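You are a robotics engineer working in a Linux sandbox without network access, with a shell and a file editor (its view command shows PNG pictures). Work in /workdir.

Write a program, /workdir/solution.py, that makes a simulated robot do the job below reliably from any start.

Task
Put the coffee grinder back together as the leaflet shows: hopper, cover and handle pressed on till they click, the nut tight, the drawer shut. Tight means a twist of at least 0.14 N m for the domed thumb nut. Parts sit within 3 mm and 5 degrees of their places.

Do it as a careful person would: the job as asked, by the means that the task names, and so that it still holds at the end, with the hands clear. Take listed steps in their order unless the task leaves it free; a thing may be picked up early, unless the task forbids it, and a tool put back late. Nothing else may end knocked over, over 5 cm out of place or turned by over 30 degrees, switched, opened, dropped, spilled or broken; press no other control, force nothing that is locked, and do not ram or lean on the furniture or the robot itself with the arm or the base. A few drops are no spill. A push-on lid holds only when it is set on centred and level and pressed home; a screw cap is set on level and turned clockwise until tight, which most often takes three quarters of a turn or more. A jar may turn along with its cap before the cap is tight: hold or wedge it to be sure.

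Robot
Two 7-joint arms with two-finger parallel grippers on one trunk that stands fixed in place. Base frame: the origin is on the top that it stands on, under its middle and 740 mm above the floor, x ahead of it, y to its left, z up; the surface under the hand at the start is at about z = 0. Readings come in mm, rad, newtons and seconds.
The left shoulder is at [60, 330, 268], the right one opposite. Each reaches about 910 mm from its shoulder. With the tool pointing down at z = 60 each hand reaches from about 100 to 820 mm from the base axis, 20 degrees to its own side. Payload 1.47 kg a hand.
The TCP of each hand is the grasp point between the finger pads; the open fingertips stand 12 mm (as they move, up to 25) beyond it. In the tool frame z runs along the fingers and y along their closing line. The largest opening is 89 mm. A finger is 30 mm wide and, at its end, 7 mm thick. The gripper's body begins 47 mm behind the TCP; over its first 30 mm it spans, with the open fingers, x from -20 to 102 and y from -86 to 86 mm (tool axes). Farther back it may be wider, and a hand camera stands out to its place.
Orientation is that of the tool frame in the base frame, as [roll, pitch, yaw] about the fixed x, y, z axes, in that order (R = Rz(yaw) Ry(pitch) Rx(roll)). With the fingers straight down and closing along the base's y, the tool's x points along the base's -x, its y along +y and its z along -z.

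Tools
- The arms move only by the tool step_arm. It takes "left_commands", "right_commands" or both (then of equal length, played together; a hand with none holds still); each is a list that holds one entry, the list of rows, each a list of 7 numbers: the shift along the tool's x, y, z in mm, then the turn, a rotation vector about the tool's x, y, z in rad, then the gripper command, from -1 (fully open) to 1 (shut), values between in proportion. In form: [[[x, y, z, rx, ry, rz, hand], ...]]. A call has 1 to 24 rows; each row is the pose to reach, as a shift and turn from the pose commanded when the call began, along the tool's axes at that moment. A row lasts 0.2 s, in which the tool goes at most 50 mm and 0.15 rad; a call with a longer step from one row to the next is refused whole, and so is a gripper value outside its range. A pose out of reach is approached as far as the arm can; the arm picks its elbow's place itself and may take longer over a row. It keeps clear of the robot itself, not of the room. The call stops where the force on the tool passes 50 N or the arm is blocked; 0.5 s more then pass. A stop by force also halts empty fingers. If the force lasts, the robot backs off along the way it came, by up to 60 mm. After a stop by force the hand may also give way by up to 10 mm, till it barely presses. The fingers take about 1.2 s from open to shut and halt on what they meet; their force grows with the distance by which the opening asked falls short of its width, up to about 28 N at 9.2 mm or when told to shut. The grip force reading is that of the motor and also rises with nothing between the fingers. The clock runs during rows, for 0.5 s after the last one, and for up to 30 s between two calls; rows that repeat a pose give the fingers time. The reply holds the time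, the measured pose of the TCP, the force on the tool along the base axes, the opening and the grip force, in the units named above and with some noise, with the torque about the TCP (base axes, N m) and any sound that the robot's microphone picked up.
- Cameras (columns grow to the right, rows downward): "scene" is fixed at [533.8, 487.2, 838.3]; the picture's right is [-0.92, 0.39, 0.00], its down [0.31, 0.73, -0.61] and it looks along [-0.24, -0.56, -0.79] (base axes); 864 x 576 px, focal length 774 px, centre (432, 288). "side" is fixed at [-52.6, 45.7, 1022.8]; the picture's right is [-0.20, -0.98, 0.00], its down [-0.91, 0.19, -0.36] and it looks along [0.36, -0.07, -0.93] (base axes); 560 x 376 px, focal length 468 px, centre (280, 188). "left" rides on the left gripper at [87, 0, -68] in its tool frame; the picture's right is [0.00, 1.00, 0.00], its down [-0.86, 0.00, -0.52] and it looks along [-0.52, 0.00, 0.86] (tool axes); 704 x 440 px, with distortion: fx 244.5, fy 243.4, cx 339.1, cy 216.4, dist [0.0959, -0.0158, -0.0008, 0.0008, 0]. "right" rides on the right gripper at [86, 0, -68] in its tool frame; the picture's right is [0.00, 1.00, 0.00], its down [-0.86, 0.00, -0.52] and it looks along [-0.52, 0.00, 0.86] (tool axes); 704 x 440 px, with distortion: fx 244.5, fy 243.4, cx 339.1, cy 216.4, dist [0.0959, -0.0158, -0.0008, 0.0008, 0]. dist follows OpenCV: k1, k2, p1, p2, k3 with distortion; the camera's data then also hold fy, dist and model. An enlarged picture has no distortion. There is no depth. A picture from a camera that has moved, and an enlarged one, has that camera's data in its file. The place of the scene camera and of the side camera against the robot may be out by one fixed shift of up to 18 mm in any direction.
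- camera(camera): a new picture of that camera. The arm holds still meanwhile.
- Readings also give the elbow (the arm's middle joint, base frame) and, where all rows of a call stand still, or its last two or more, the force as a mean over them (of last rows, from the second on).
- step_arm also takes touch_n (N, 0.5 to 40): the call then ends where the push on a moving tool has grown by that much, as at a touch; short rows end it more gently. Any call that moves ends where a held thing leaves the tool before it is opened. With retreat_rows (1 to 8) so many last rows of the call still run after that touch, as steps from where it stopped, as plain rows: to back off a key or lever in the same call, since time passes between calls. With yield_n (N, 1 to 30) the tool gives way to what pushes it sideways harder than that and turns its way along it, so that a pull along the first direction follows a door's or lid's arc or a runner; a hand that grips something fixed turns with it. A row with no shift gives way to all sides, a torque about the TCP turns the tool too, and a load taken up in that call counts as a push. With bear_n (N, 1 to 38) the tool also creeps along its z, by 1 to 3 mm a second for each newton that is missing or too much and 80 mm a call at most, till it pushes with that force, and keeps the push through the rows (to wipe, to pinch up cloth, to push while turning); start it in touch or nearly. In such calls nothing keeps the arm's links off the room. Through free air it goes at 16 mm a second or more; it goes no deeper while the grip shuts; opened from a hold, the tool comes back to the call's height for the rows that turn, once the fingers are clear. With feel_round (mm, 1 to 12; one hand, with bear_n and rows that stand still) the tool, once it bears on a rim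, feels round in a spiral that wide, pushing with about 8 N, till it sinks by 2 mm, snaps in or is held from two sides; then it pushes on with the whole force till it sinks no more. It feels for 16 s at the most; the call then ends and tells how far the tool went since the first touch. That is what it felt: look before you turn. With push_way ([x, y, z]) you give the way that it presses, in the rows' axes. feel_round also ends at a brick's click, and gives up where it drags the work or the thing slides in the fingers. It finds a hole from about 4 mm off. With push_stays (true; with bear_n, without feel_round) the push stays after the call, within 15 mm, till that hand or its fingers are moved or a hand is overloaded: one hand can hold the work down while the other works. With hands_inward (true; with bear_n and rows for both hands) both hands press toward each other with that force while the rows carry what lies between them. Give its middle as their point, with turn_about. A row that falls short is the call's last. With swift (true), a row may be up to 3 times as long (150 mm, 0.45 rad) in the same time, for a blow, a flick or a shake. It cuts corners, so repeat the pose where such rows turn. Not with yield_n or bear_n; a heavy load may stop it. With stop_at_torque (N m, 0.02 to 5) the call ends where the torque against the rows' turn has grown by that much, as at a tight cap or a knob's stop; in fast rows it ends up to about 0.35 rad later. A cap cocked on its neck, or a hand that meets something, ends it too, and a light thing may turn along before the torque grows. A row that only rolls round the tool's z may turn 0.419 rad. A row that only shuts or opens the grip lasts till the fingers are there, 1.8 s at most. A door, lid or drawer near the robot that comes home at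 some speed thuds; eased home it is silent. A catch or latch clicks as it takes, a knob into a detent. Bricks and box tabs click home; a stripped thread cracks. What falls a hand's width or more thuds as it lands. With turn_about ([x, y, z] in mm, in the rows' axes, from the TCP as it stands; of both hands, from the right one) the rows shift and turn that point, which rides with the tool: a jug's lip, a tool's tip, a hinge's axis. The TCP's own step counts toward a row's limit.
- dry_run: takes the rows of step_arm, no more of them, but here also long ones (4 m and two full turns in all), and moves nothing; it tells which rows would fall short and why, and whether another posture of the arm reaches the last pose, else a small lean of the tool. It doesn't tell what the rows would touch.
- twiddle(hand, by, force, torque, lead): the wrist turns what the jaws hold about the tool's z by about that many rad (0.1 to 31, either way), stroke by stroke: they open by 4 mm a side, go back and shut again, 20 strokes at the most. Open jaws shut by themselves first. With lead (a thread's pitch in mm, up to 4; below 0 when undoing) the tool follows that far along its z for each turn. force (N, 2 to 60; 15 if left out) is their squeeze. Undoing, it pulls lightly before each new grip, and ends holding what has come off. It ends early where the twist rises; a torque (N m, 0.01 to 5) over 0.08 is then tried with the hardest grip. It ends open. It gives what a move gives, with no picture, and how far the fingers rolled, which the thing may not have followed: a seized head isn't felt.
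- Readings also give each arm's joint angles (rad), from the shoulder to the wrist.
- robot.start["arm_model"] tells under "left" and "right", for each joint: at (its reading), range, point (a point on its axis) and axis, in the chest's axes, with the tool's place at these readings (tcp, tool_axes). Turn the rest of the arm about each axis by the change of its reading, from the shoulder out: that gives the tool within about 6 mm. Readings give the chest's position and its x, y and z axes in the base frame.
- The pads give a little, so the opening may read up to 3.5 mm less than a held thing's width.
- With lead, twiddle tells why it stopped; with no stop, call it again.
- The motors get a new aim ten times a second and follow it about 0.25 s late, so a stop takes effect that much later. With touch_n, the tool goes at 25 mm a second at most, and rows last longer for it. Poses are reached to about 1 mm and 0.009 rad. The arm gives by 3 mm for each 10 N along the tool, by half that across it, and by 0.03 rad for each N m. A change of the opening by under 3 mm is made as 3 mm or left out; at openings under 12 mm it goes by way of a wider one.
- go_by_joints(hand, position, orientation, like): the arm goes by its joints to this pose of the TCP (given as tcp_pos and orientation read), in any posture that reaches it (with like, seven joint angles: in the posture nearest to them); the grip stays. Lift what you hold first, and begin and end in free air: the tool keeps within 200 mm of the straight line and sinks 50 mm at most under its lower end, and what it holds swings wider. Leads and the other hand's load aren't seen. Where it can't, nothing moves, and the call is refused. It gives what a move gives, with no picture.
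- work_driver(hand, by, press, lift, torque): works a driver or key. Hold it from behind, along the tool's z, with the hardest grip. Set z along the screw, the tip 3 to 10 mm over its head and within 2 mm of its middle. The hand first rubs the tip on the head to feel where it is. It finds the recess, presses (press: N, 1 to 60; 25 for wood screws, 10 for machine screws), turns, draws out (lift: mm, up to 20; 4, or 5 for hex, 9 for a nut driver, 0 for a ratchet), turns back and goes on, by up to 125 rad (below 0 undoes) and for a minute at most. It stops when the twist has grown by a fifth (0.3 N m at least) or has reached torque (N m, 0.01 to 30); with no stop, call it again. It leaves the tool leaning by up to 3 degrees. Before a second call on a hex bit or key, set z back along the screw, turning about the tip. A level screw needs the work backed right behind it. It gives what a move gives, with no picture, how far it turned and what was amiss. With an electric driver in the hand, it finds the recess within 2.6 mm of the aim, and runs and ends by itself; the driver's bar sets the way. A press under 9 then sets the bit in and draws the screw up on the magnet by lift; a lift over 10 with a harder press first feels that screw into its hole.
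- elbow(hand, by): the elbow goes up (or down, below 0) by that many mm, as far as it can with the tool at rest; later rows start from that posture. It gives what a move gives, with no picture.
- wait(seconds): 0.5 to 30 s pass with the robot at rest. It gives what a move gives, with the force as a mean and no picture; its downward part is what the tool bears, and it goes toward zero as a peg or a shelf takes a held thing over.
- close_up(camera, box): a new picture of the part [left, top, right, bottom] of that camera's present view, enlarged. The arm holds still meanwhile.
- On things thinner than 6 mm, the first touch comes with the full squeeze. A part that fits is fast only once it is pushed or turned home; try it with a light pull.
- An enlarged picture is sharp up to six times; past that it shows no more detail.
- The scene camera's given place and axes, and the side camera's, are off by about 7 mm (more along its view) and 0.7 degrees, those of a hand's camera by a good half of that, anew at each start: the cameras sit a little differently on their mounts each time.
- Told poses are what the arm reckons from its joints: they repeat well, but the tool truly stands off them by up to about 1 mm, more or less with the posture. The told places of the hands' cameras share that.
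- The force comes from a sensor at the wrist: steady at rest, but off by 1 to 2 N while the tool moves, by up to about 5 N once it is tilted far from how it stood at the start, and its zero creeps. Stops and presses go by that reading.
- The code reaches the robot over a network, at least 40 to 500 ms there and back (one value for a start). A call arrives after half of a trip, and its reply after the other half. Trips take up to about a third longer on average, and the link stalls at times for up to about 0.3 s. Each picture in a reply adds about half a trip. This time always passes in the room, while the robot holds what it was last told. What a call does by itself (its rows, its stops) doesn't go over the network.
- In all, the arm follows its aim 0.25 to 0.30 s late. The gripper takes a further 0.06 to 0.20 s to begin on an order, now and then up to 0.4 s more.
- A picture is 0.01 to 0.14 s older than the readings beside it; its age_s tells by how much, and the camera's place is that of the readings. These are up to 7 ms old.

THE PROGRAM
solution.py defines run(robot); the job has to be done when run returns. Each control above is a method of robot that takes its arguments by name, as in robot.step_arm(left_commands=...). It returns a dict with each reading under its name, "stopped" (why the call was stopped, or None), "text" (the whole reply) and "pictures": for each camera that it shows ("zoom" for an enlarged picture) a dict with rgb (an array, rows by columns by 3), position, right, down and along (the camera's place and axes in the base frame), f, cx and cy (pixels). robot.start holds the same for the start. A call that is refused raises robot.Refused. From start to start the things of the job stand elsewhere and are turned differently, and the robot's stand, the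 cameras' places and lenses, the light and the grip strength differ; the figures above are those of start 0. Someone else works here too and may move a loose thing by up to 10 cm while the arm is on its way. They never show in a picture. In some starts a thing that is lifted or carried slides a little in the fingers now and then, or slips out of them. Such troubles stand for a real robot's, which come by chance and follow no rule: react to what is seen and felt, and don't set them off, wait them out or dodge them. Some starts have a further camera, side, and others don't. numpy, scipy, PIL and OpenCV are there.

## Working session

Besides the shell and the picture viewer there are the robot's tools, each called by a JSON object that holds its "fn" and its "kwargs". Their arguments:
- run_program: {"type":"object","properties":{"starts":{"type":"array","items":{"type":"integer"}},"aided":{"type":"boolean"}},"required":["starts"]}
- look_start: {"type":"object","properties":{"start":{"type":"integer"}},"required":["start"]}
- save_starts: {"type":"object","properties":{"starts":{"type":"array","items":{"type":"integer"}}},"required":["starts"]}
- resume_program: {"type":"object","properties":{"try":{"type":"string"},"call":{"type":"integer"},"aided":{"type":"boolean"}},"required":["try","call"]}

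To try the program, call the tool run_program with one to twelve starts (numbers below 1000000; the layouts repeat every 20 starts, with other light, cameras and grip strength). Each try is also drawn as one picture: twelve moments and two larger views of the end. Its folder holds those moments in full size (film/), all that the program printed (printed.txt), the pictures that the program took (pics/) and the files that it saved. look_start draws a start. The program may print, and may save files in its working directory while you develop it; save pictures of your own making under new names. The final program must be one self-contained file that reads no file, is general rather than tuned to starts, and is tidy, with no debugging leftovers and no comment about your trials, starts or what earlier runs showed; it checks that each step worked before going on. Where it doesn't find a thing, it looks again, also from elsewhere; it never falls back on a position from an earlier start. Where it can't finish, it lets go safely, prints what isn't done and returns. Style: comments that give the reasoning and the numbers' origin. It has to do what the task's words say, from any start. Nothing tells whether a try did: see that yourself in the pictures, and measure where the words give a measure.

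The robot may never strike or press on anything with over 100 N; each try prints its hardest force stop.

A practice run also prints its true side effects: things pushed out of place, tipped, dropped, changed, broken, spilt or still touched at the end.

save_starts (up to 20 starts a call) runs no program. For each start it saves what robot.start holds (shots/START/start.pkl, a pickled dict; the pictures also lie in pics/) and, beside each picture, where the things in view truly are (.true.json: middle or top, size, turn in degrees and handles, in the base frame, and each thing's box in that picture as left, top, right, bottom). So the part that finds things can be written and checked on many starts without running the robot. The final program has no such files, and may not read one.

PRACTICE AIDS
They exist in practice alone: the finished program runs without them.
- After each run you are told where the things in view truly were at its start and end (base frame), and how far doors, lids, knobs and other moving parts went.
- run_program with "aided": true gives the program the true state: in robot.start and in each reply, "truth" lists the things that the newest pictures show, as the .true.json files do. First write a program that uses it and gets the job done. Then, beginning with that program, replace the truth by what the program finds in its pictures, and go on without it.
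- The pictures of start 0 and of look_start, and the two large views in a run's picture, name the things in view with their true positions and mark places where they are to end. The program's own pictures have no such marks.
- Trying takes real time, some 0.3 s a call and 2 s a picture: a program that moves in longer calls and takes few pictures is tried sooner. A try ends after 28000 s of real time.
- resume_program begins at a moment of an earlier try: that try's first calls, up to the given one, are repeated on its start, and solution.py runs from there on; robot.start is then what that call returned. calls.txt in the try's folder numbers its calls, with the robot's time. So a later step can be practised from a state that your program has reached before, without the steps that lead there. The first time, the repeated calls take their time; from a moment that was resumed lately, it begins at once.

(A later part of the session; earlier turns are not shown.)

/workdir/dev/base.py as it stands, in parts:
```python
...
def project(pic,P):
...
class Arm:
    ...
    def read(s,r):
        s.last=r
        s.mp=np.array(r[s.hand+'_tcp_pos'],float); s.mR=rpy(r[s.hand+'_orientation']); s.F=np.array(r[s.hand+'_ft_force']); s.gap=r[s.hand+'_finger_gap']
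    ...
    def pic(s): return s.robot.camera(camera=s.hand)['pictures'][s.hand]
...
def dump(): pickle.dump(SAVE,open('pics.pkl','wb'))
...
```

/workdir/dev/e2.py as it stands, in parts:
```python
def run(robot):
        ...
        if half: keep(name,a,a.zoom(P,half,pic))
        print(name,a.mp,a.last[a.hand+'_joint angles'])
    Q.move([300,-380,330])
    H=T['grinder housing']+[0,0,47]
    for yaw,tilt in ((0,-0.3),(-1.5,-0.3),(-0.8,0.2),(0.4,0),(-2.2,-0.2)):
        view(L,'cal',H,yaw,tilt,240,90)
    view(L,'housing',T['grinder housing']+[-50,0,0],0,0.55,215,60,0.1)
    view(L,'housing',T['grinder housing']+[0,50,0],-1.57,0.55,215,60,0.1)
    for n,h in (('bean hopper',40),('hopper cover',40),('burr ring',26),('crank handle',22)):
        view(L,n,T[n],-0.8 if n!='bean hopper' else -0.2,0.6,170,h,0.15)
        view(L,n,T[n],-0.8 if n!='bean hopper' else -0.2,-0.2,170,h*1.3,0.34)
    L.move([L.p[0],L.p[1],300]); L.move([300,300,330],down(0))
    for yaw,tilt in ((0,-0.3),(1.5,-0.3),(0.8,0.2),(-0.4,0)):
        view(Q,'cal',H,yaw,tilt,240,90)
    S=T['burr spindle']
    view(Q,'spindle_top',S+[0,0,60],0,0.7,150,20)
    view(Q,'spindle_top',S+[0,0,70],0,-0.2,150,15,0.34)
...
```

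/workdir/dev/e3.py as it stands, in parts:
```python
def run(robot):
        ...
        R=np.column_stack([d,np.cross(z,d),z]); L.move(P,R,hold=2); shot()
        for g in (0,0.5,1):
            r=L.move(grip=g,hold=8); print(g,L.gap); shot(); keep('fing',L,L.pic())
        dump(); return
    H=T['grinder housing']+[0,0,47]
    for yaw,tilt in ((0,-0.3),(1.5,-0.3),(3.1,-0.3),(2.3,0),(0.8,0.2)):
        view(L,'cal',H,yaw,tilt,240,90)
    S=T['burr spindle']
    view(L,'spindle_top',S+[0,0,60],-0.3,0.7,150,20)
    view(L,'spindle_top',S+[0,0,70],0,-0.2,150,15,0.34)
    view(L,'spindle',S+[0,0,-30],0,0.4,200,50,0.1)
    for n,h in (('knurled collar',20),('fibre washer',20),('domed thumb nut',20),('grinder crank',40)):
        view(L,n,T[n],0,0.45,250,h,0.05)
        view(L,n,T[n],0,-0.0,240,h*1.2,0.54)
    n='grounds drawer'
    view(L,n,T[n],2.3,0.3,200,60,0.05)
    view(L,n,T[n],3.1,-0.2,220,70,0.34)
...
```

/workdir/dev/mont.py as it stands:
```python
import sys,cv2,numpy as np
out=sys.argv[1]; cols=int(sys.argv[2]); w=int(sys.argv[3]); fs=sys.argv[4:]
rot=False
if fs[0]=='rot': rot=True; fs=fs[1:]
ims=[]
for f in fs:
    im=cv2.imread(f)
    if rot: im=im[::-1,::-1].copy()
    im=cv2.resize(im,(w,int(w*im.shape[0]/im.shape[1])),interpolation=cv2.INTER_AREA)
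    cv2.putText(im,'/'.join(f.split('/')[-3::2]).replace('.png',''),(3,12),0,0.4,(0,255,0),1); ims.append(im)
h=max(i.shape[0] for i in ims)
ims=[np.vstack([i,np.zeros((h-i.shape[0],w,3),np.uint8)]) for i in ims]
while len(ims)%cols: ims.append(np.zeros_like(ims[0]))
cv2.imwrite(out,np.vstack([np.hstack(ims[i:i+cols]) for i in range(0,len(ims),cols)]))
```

View /workdir/v/a.png

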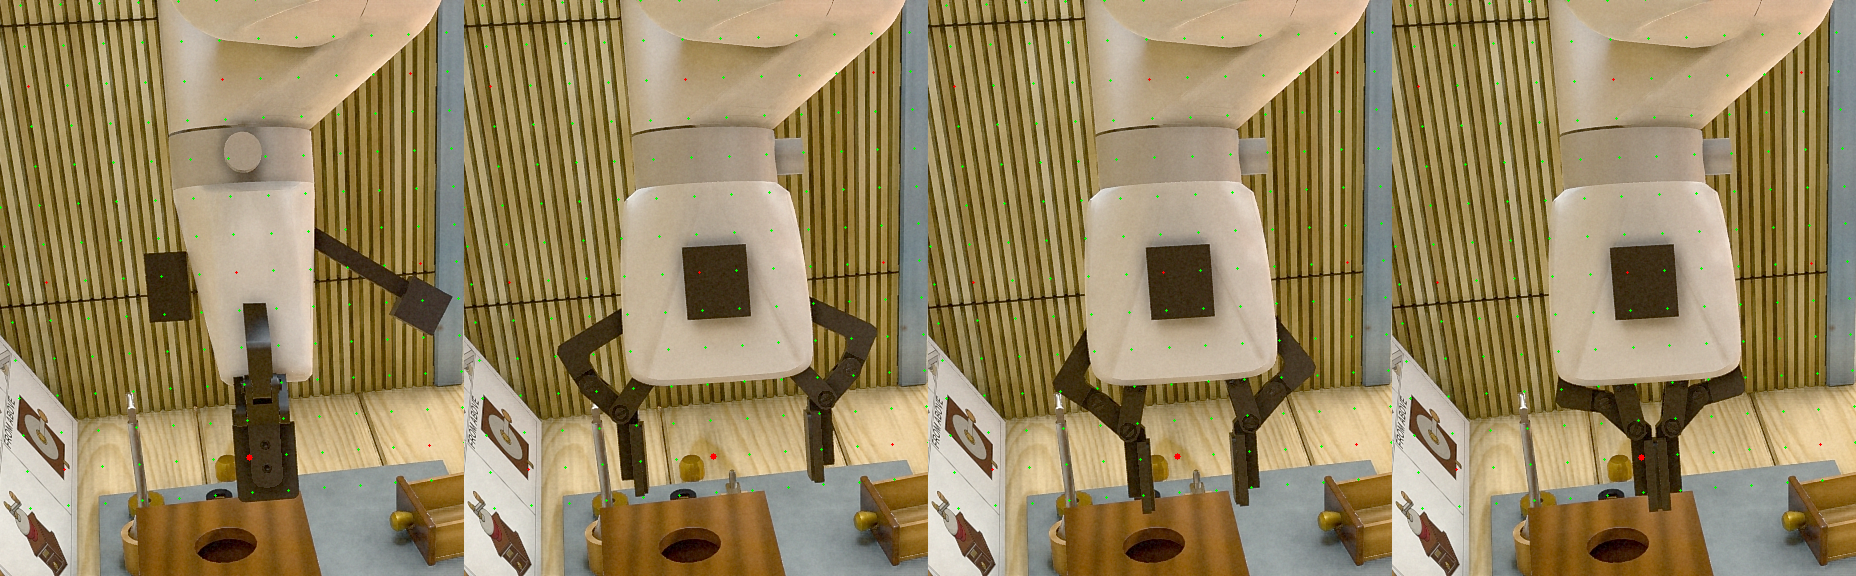

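```bash
cd /workdir; python3 dev/mont.py v/a.png 3 600 rot $(ls runs/006_start12/pics/*zoom.png | sed -n '6,20p')
```

```text
(no output)
```

View /workdir/v/a.png

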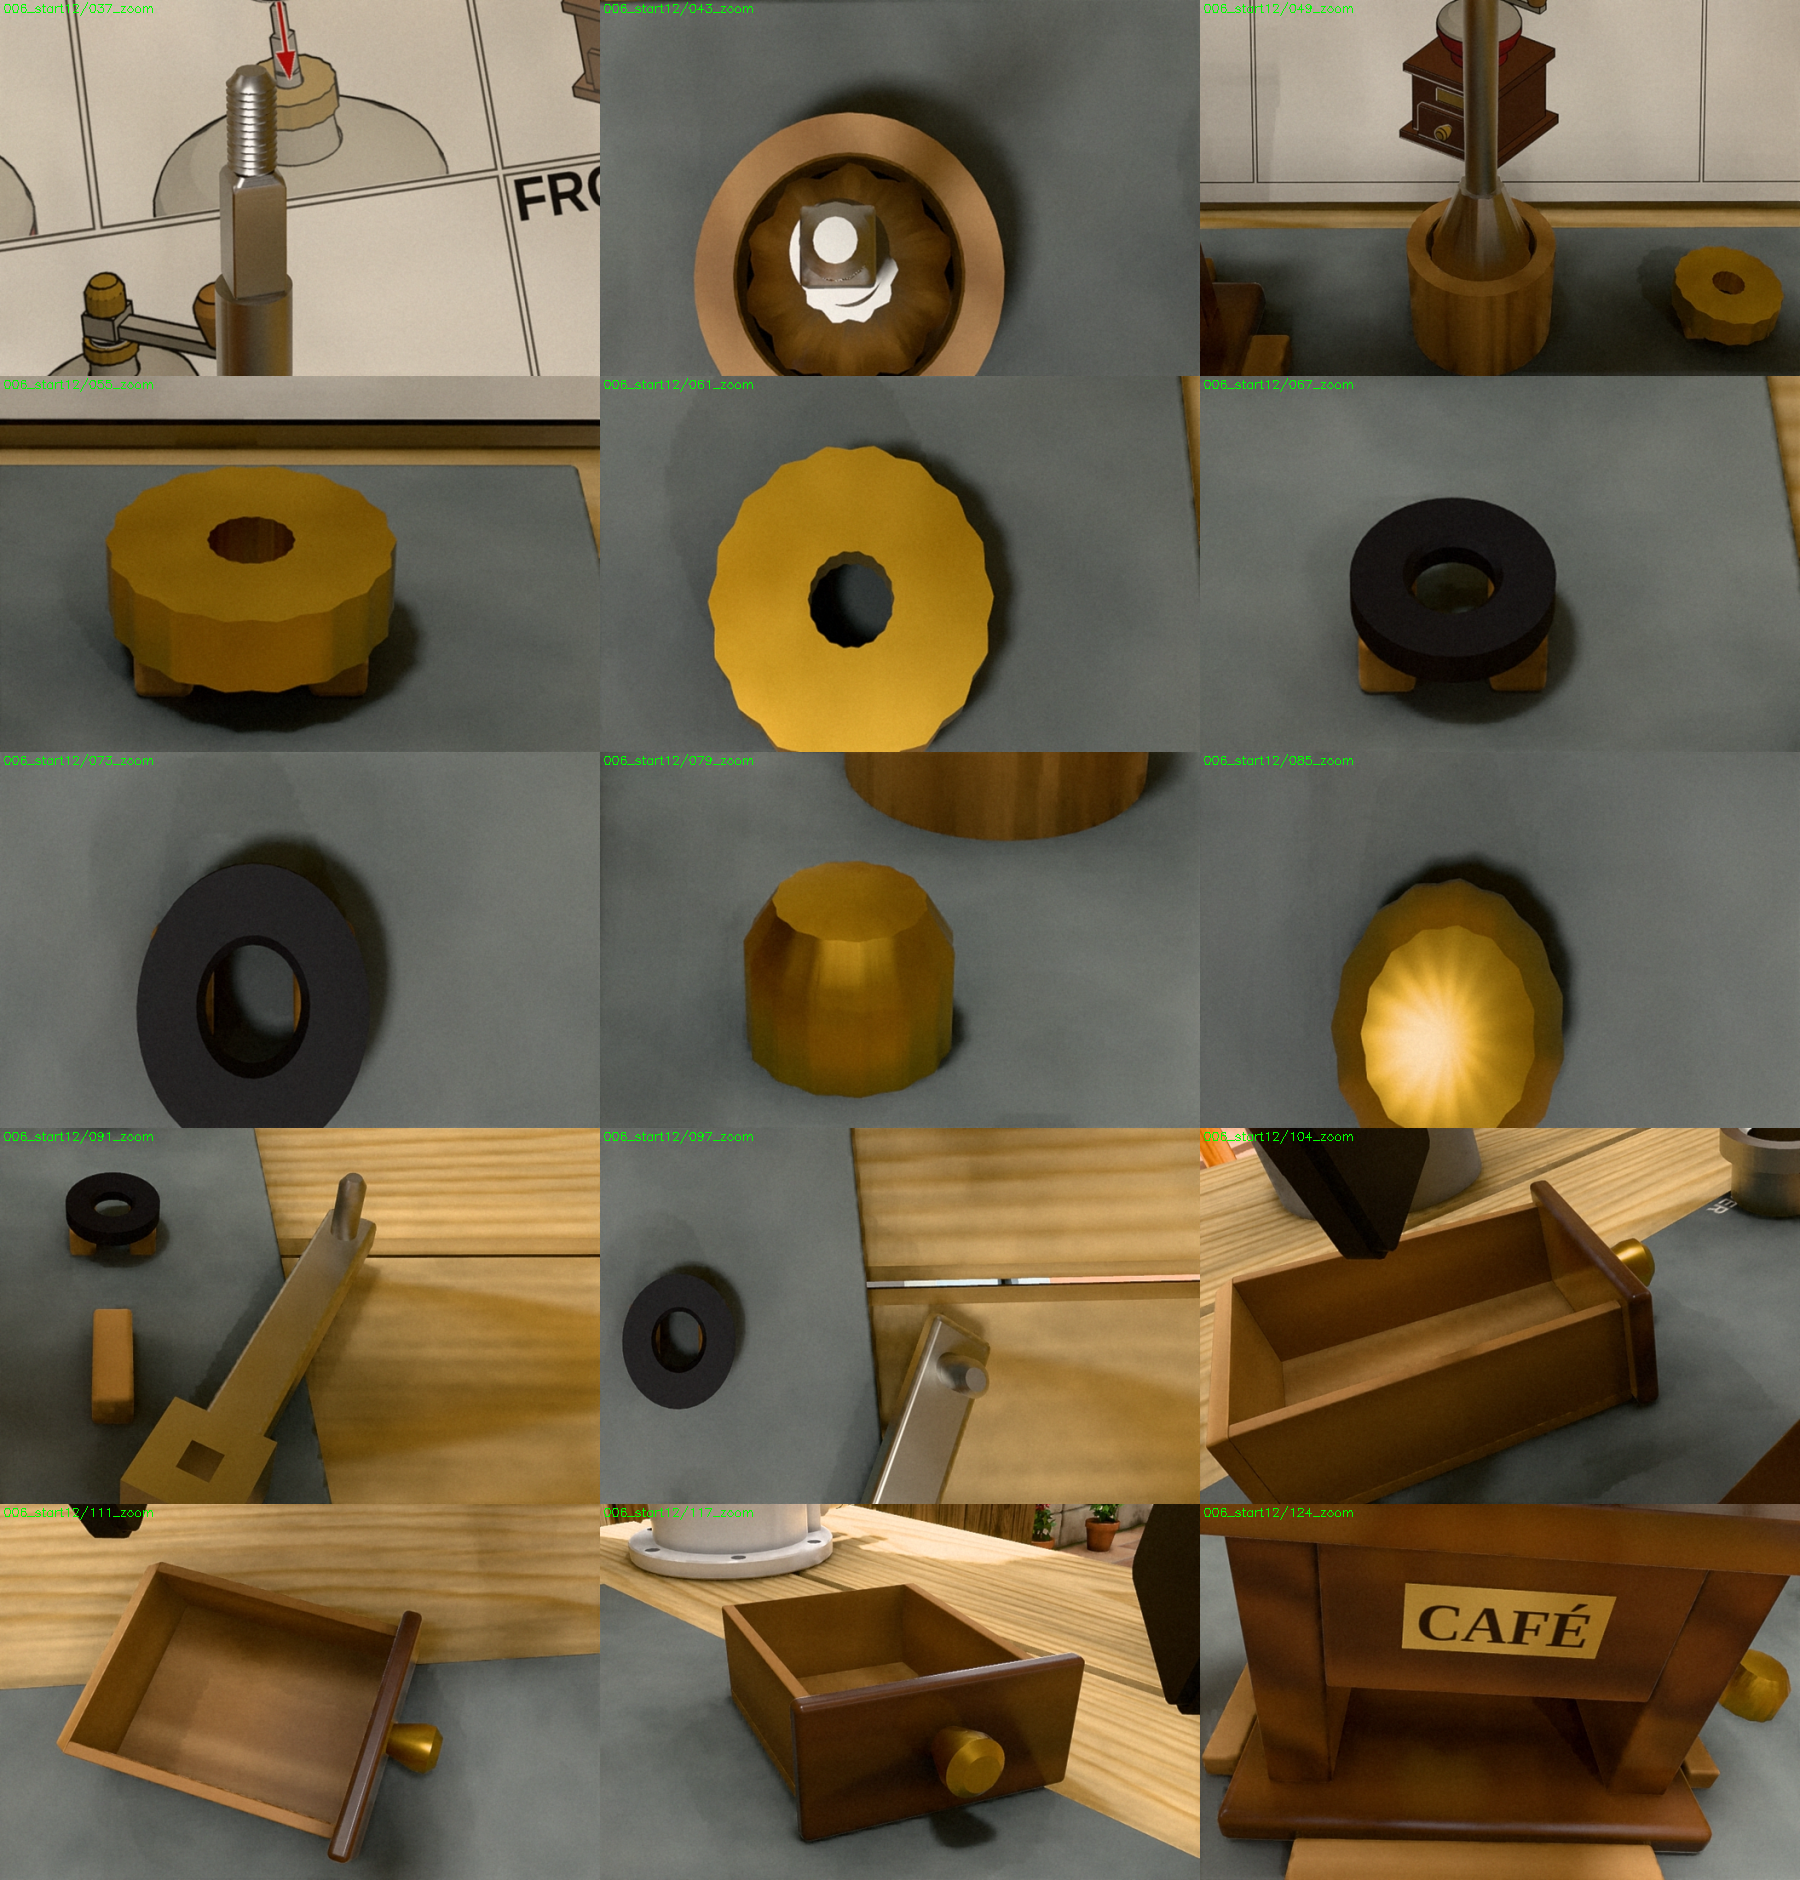

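```bash
cd /workdir; cat > dev/cal0.py <<'E'
exec(open('dev/base.py').read())
import sys,time
from scipy.optimize import least_squares
def norm(pic,uv):
    K=np.array([[pic['f'],0,pic['cx']],[0,pic.get('fy',pic['f']),pic['cy']],[0,0,1]])
    return cv2.undistortPoints(np.asarray(uv,float).reshape(-1,1,2),K,np.array(pic.get('dist',np.zeros(5)),float)).reshape(-1,2)
def axes(p):
    A=np.column_stack([p['right'],p['down'],p['along']]); U,_,V=np.linalg.svd(A); return U@V
def calib(S,free=False):
    sift=cv2.SIFT_create(3000,contrastThreshold=0.02); F=[]
    for d in S:
        g=cv2.cvtColor(d['rgb'],cv2.COLOR_RGB2GRAY); g=cv2.createCLAHE(2,(4,4)).apply(g)
        k,de=sift.detectAndCompute(g,None); F.append((np.array([q.pt for q in k])-0.25+0.5,de))
    bf=cv2.BFMatcher(); I=[];J=[];A=[];B=[]
    for i in range(len(S)):
        for j in range(i):
            if np.linalg.norm(S[i]['position']-S[j]['position'])<30: continue
            m=[a for a,b in bf.knnMatch(F[i][1],F[j][1],2) if a.distance<0.7*b.distance]
            if len(m)<8: continue
            a=F[i][0][[x.queryIdx for x in m]]; b=F[j][0][[x.trainIdx for x in m]]
            ok=np.linalg.norm(a-b,axis=1)>3
            I+=[i]*ok.sum();J+=[j]*ok.sum();A.append(norm(S[i],a)[ok]);B.append(norm(S[j],b)[ok])
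    I=np.array(I);J=np.array(J);A=np.vstack(A);B=np.vstack(B)
    Rs=np.array([axes(d) for d in S]);Ps=np.array([d['position'] for d in S])
    def res(x,ok=slice(None),pts=False):
        R=Rs@Rot.from_rotvec(x[3:6]/200).as_matrix(); P=Ps+Rs@x[:3]
        k=1+x[6]/200 if free else 1
        a=np.einsum('nij,nj->ni',R[I],np.c_[A*k,np.ones(len(A))]); b=np.einsum('nij,nj->ni',R[J],np.c_[B*k,np.ones(len(A))]); t=P[J]-P[I]
        e=np.einsum('ni,ni->n',np.cross(a,b),t); return (245*e/np.sqrt((np.cross(a,t)**2).sum(1)+(np.cross(b,t)**2).sum(1)))[ok]
    x=np.zeros(7 if free else 6); ok=np.abs(res(x))<10
    for sc in (2,0.7,0.4):
        r=least_squares(res,x,loss='cauchy',f_scale=sc,args=(ok,)); x=r.x; ok=np.abs(res(x))<sc*4
    print(len(A),ok.sum(),np.median(np.abs(res(x,ok))),x.round(2),np.sqrt(np.diag(np.linalg.inv(r.jac.T@r.jac))).round(2)*0.4)
    return x
def fix(d,x):
    d=dict(d); A=axes(d); d['position']=d['position']+A@x[:3]; A=A@Rot.from_rotvec(x[3:6]/200).as_matrix(); d['right'],d['down'],d['along']=A.T; return d
if __name__=='__main__':
  for run in ('006_start12','005_start15'):
    S=pickle.load(open(f'runs/{run}/pics.pkl','rb')); S=[d for d in S if d['hand']=='left']
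    W=[d for d in S if d['tag'].endswith('_w')]
    calib(W,True); calib(W[:5]);calib(W[::2]); calib(W[1::2]); x=calib(W)
    pickle.dump([fix(d,x) for d in S],open(f'dev/{run}.pkl','wb'))
E
time python3 dev/cal0.py
```

```text
9925 3874 0.19242347943641216 [-3.14  3.21  5.69  0.57 -1.07 -0.25 -0.19] [0.072 0.104 0.164 0.052 0.04  0.032 0.116]
441 228 0.33607484295102774 [ 0.16  3.83 17.35  1.89 -3.04  0.05] [ 0.084  5.912 32.488  0.224  0.136  0.408]
2370 918 0.19904098967621153 [-2.98  2.82  5.84  0.23 -1.05 -0.31] [0.204 0.12  0.244 0.08  0.092 0.088]
2228 836 0.204905692175679 [-3.1   3.38  6.12  0.86 -1.13 -0.2 ] [0.144 0.18  0.156 0.104 0.088 0.06 ]
9925 3874 0.19337636225430815 [-3.18  3.38  5.89  0.66 -1.05 -0.24] [0.072 0.104 0.08  0.056 0.04  0.032]
3276 1226 0.28128325492653716 [  0.58  -2.42 -11.44   0.22  -0.21  -0.22  -0.8 ] [0.2   0.232 0.216 0.116 0.1   0.092 0.24 ]
859 594 0.18403201175293163 [ 1.92 -4.75  2.16  0.04 -0.76 -0.36] [0.244 0.68  5.172 0.168 0.176 0.296]
816 272 0.2826849139007314 [ 2.   -2.72 -9.79  0.23 -0.79 -0.2 ] [0.212 0.3   0.316 0.176 0.136 0.152]
826 333 0.20004135031749357 [ -2.06   1.06 -15.7    0.45   0.53   0.27] [0.528 0.456 0.988 0.192 0.256 0.22 ]
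3276 1230 0.28162095093817663 [ 2.000e-01 -2.290e+00 -1.063e+01  3.100e-01 -1.000e-02 -2.700e-01] [0.132 0.176 0.116 0.1   0.076 0.092]
real	0m50.928s
user	1m35.827s
sys	0m1.020s
```

```bash
cd /workdir; cat > dev/meas.py <<'E'
"""Draw an (r,z) mm grid in the axial plane facing the camera, to read off profiles."""
exec(open('dev/base.py').read())
import sys
def rect(d,P,half,z0,z1,s,side=None):
    v=np.array(P)-d['position']; v[2]=0; v/=np.linalg.norm(v); e=np.array([v[1],-v[0],0]) if side is None else np.array(side,float)
    a,z=np.meshgrid(np.arange(-half,half,1/s),np.arange(z1,z0,-1/s))
    u=project(d,np.array(P)+a[...,None]*e+z[...,None]*[0,0,1.])-0.5
    im=cv2.remap(d['rgb'][:,:,::-1],u[...,0].astype('f4'),u[...,1].astype('f4'),cv2.INTER_CUBIC); im=(255*(im/255.)**0.7).astype(np.uint8)
    st=5 if s<12 else 2
    for x in range(-int(half)//st*st,int(half)+1,st):
        for y in range(int(z0)//st*st,int(z1)+1,st):
            cv2.circle(im,(int((x+half)*s),int((z1-y)*s)),1,(0,0,255) if x%10==0 and y%10==0 else (0,255,0),-1)
    for y in range(int(z0)//10*10,int(z1)+1,10): cv2.putText(im,str(y),(2,int((z1-y)*s)),0,0.4,(255,255,255),1)
    for x in range(-int(half)//10*10,int(half)+1,10): cv2.putText(im,str(x),(int((x+half)*s)-5,12),0,0.4,(255,255,255),1)
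    return im
def get(run,tag): return [d for d in pickle.load(open(f'dev/{run}.pkl','rb')) if d['tag']==tag]
def tile(ims,cols):
    h=max(i.shape[0] for i in ims); w=max(i.shape[1] for i in ims)
    ims=[cv2.copyMakeBorder(i,0,h-i.shape[0],0,w-i.shape[1],0) for i in ims]
    while len(ims)%cols: ims.append(np.zeros_like(ims[0]))
    return np.vstack([np.hstack(ims[i:i+cols]) for i in range(0,len(ims),cols)])
if __name__=='__main__':
    a='005_start15'; b='006_start12'
    ims=[rect(get(a,'bean hopper')[0],[464,174,10],50,-10,55,6),rect(get(a,'hopper cover')[0],[343,115,10],50,-15,45,6),rect(get(a,'burr ring')[0],[298,-11,10],33,-8,40,9),
     rect(get(a,'crank handle')[0],[278,203,0],30,-4,38,10),rect(get(b,'spindle_top')[0],[425,-180,10],20,124,154,14),rect(get(b,'spindle')[0],[425,-180,10],35,20,75,8)]
    cv2.imwrite('v/a.png',tile(ims,3))
E
python3 dev/meas.py
```

```text
(no output)
```

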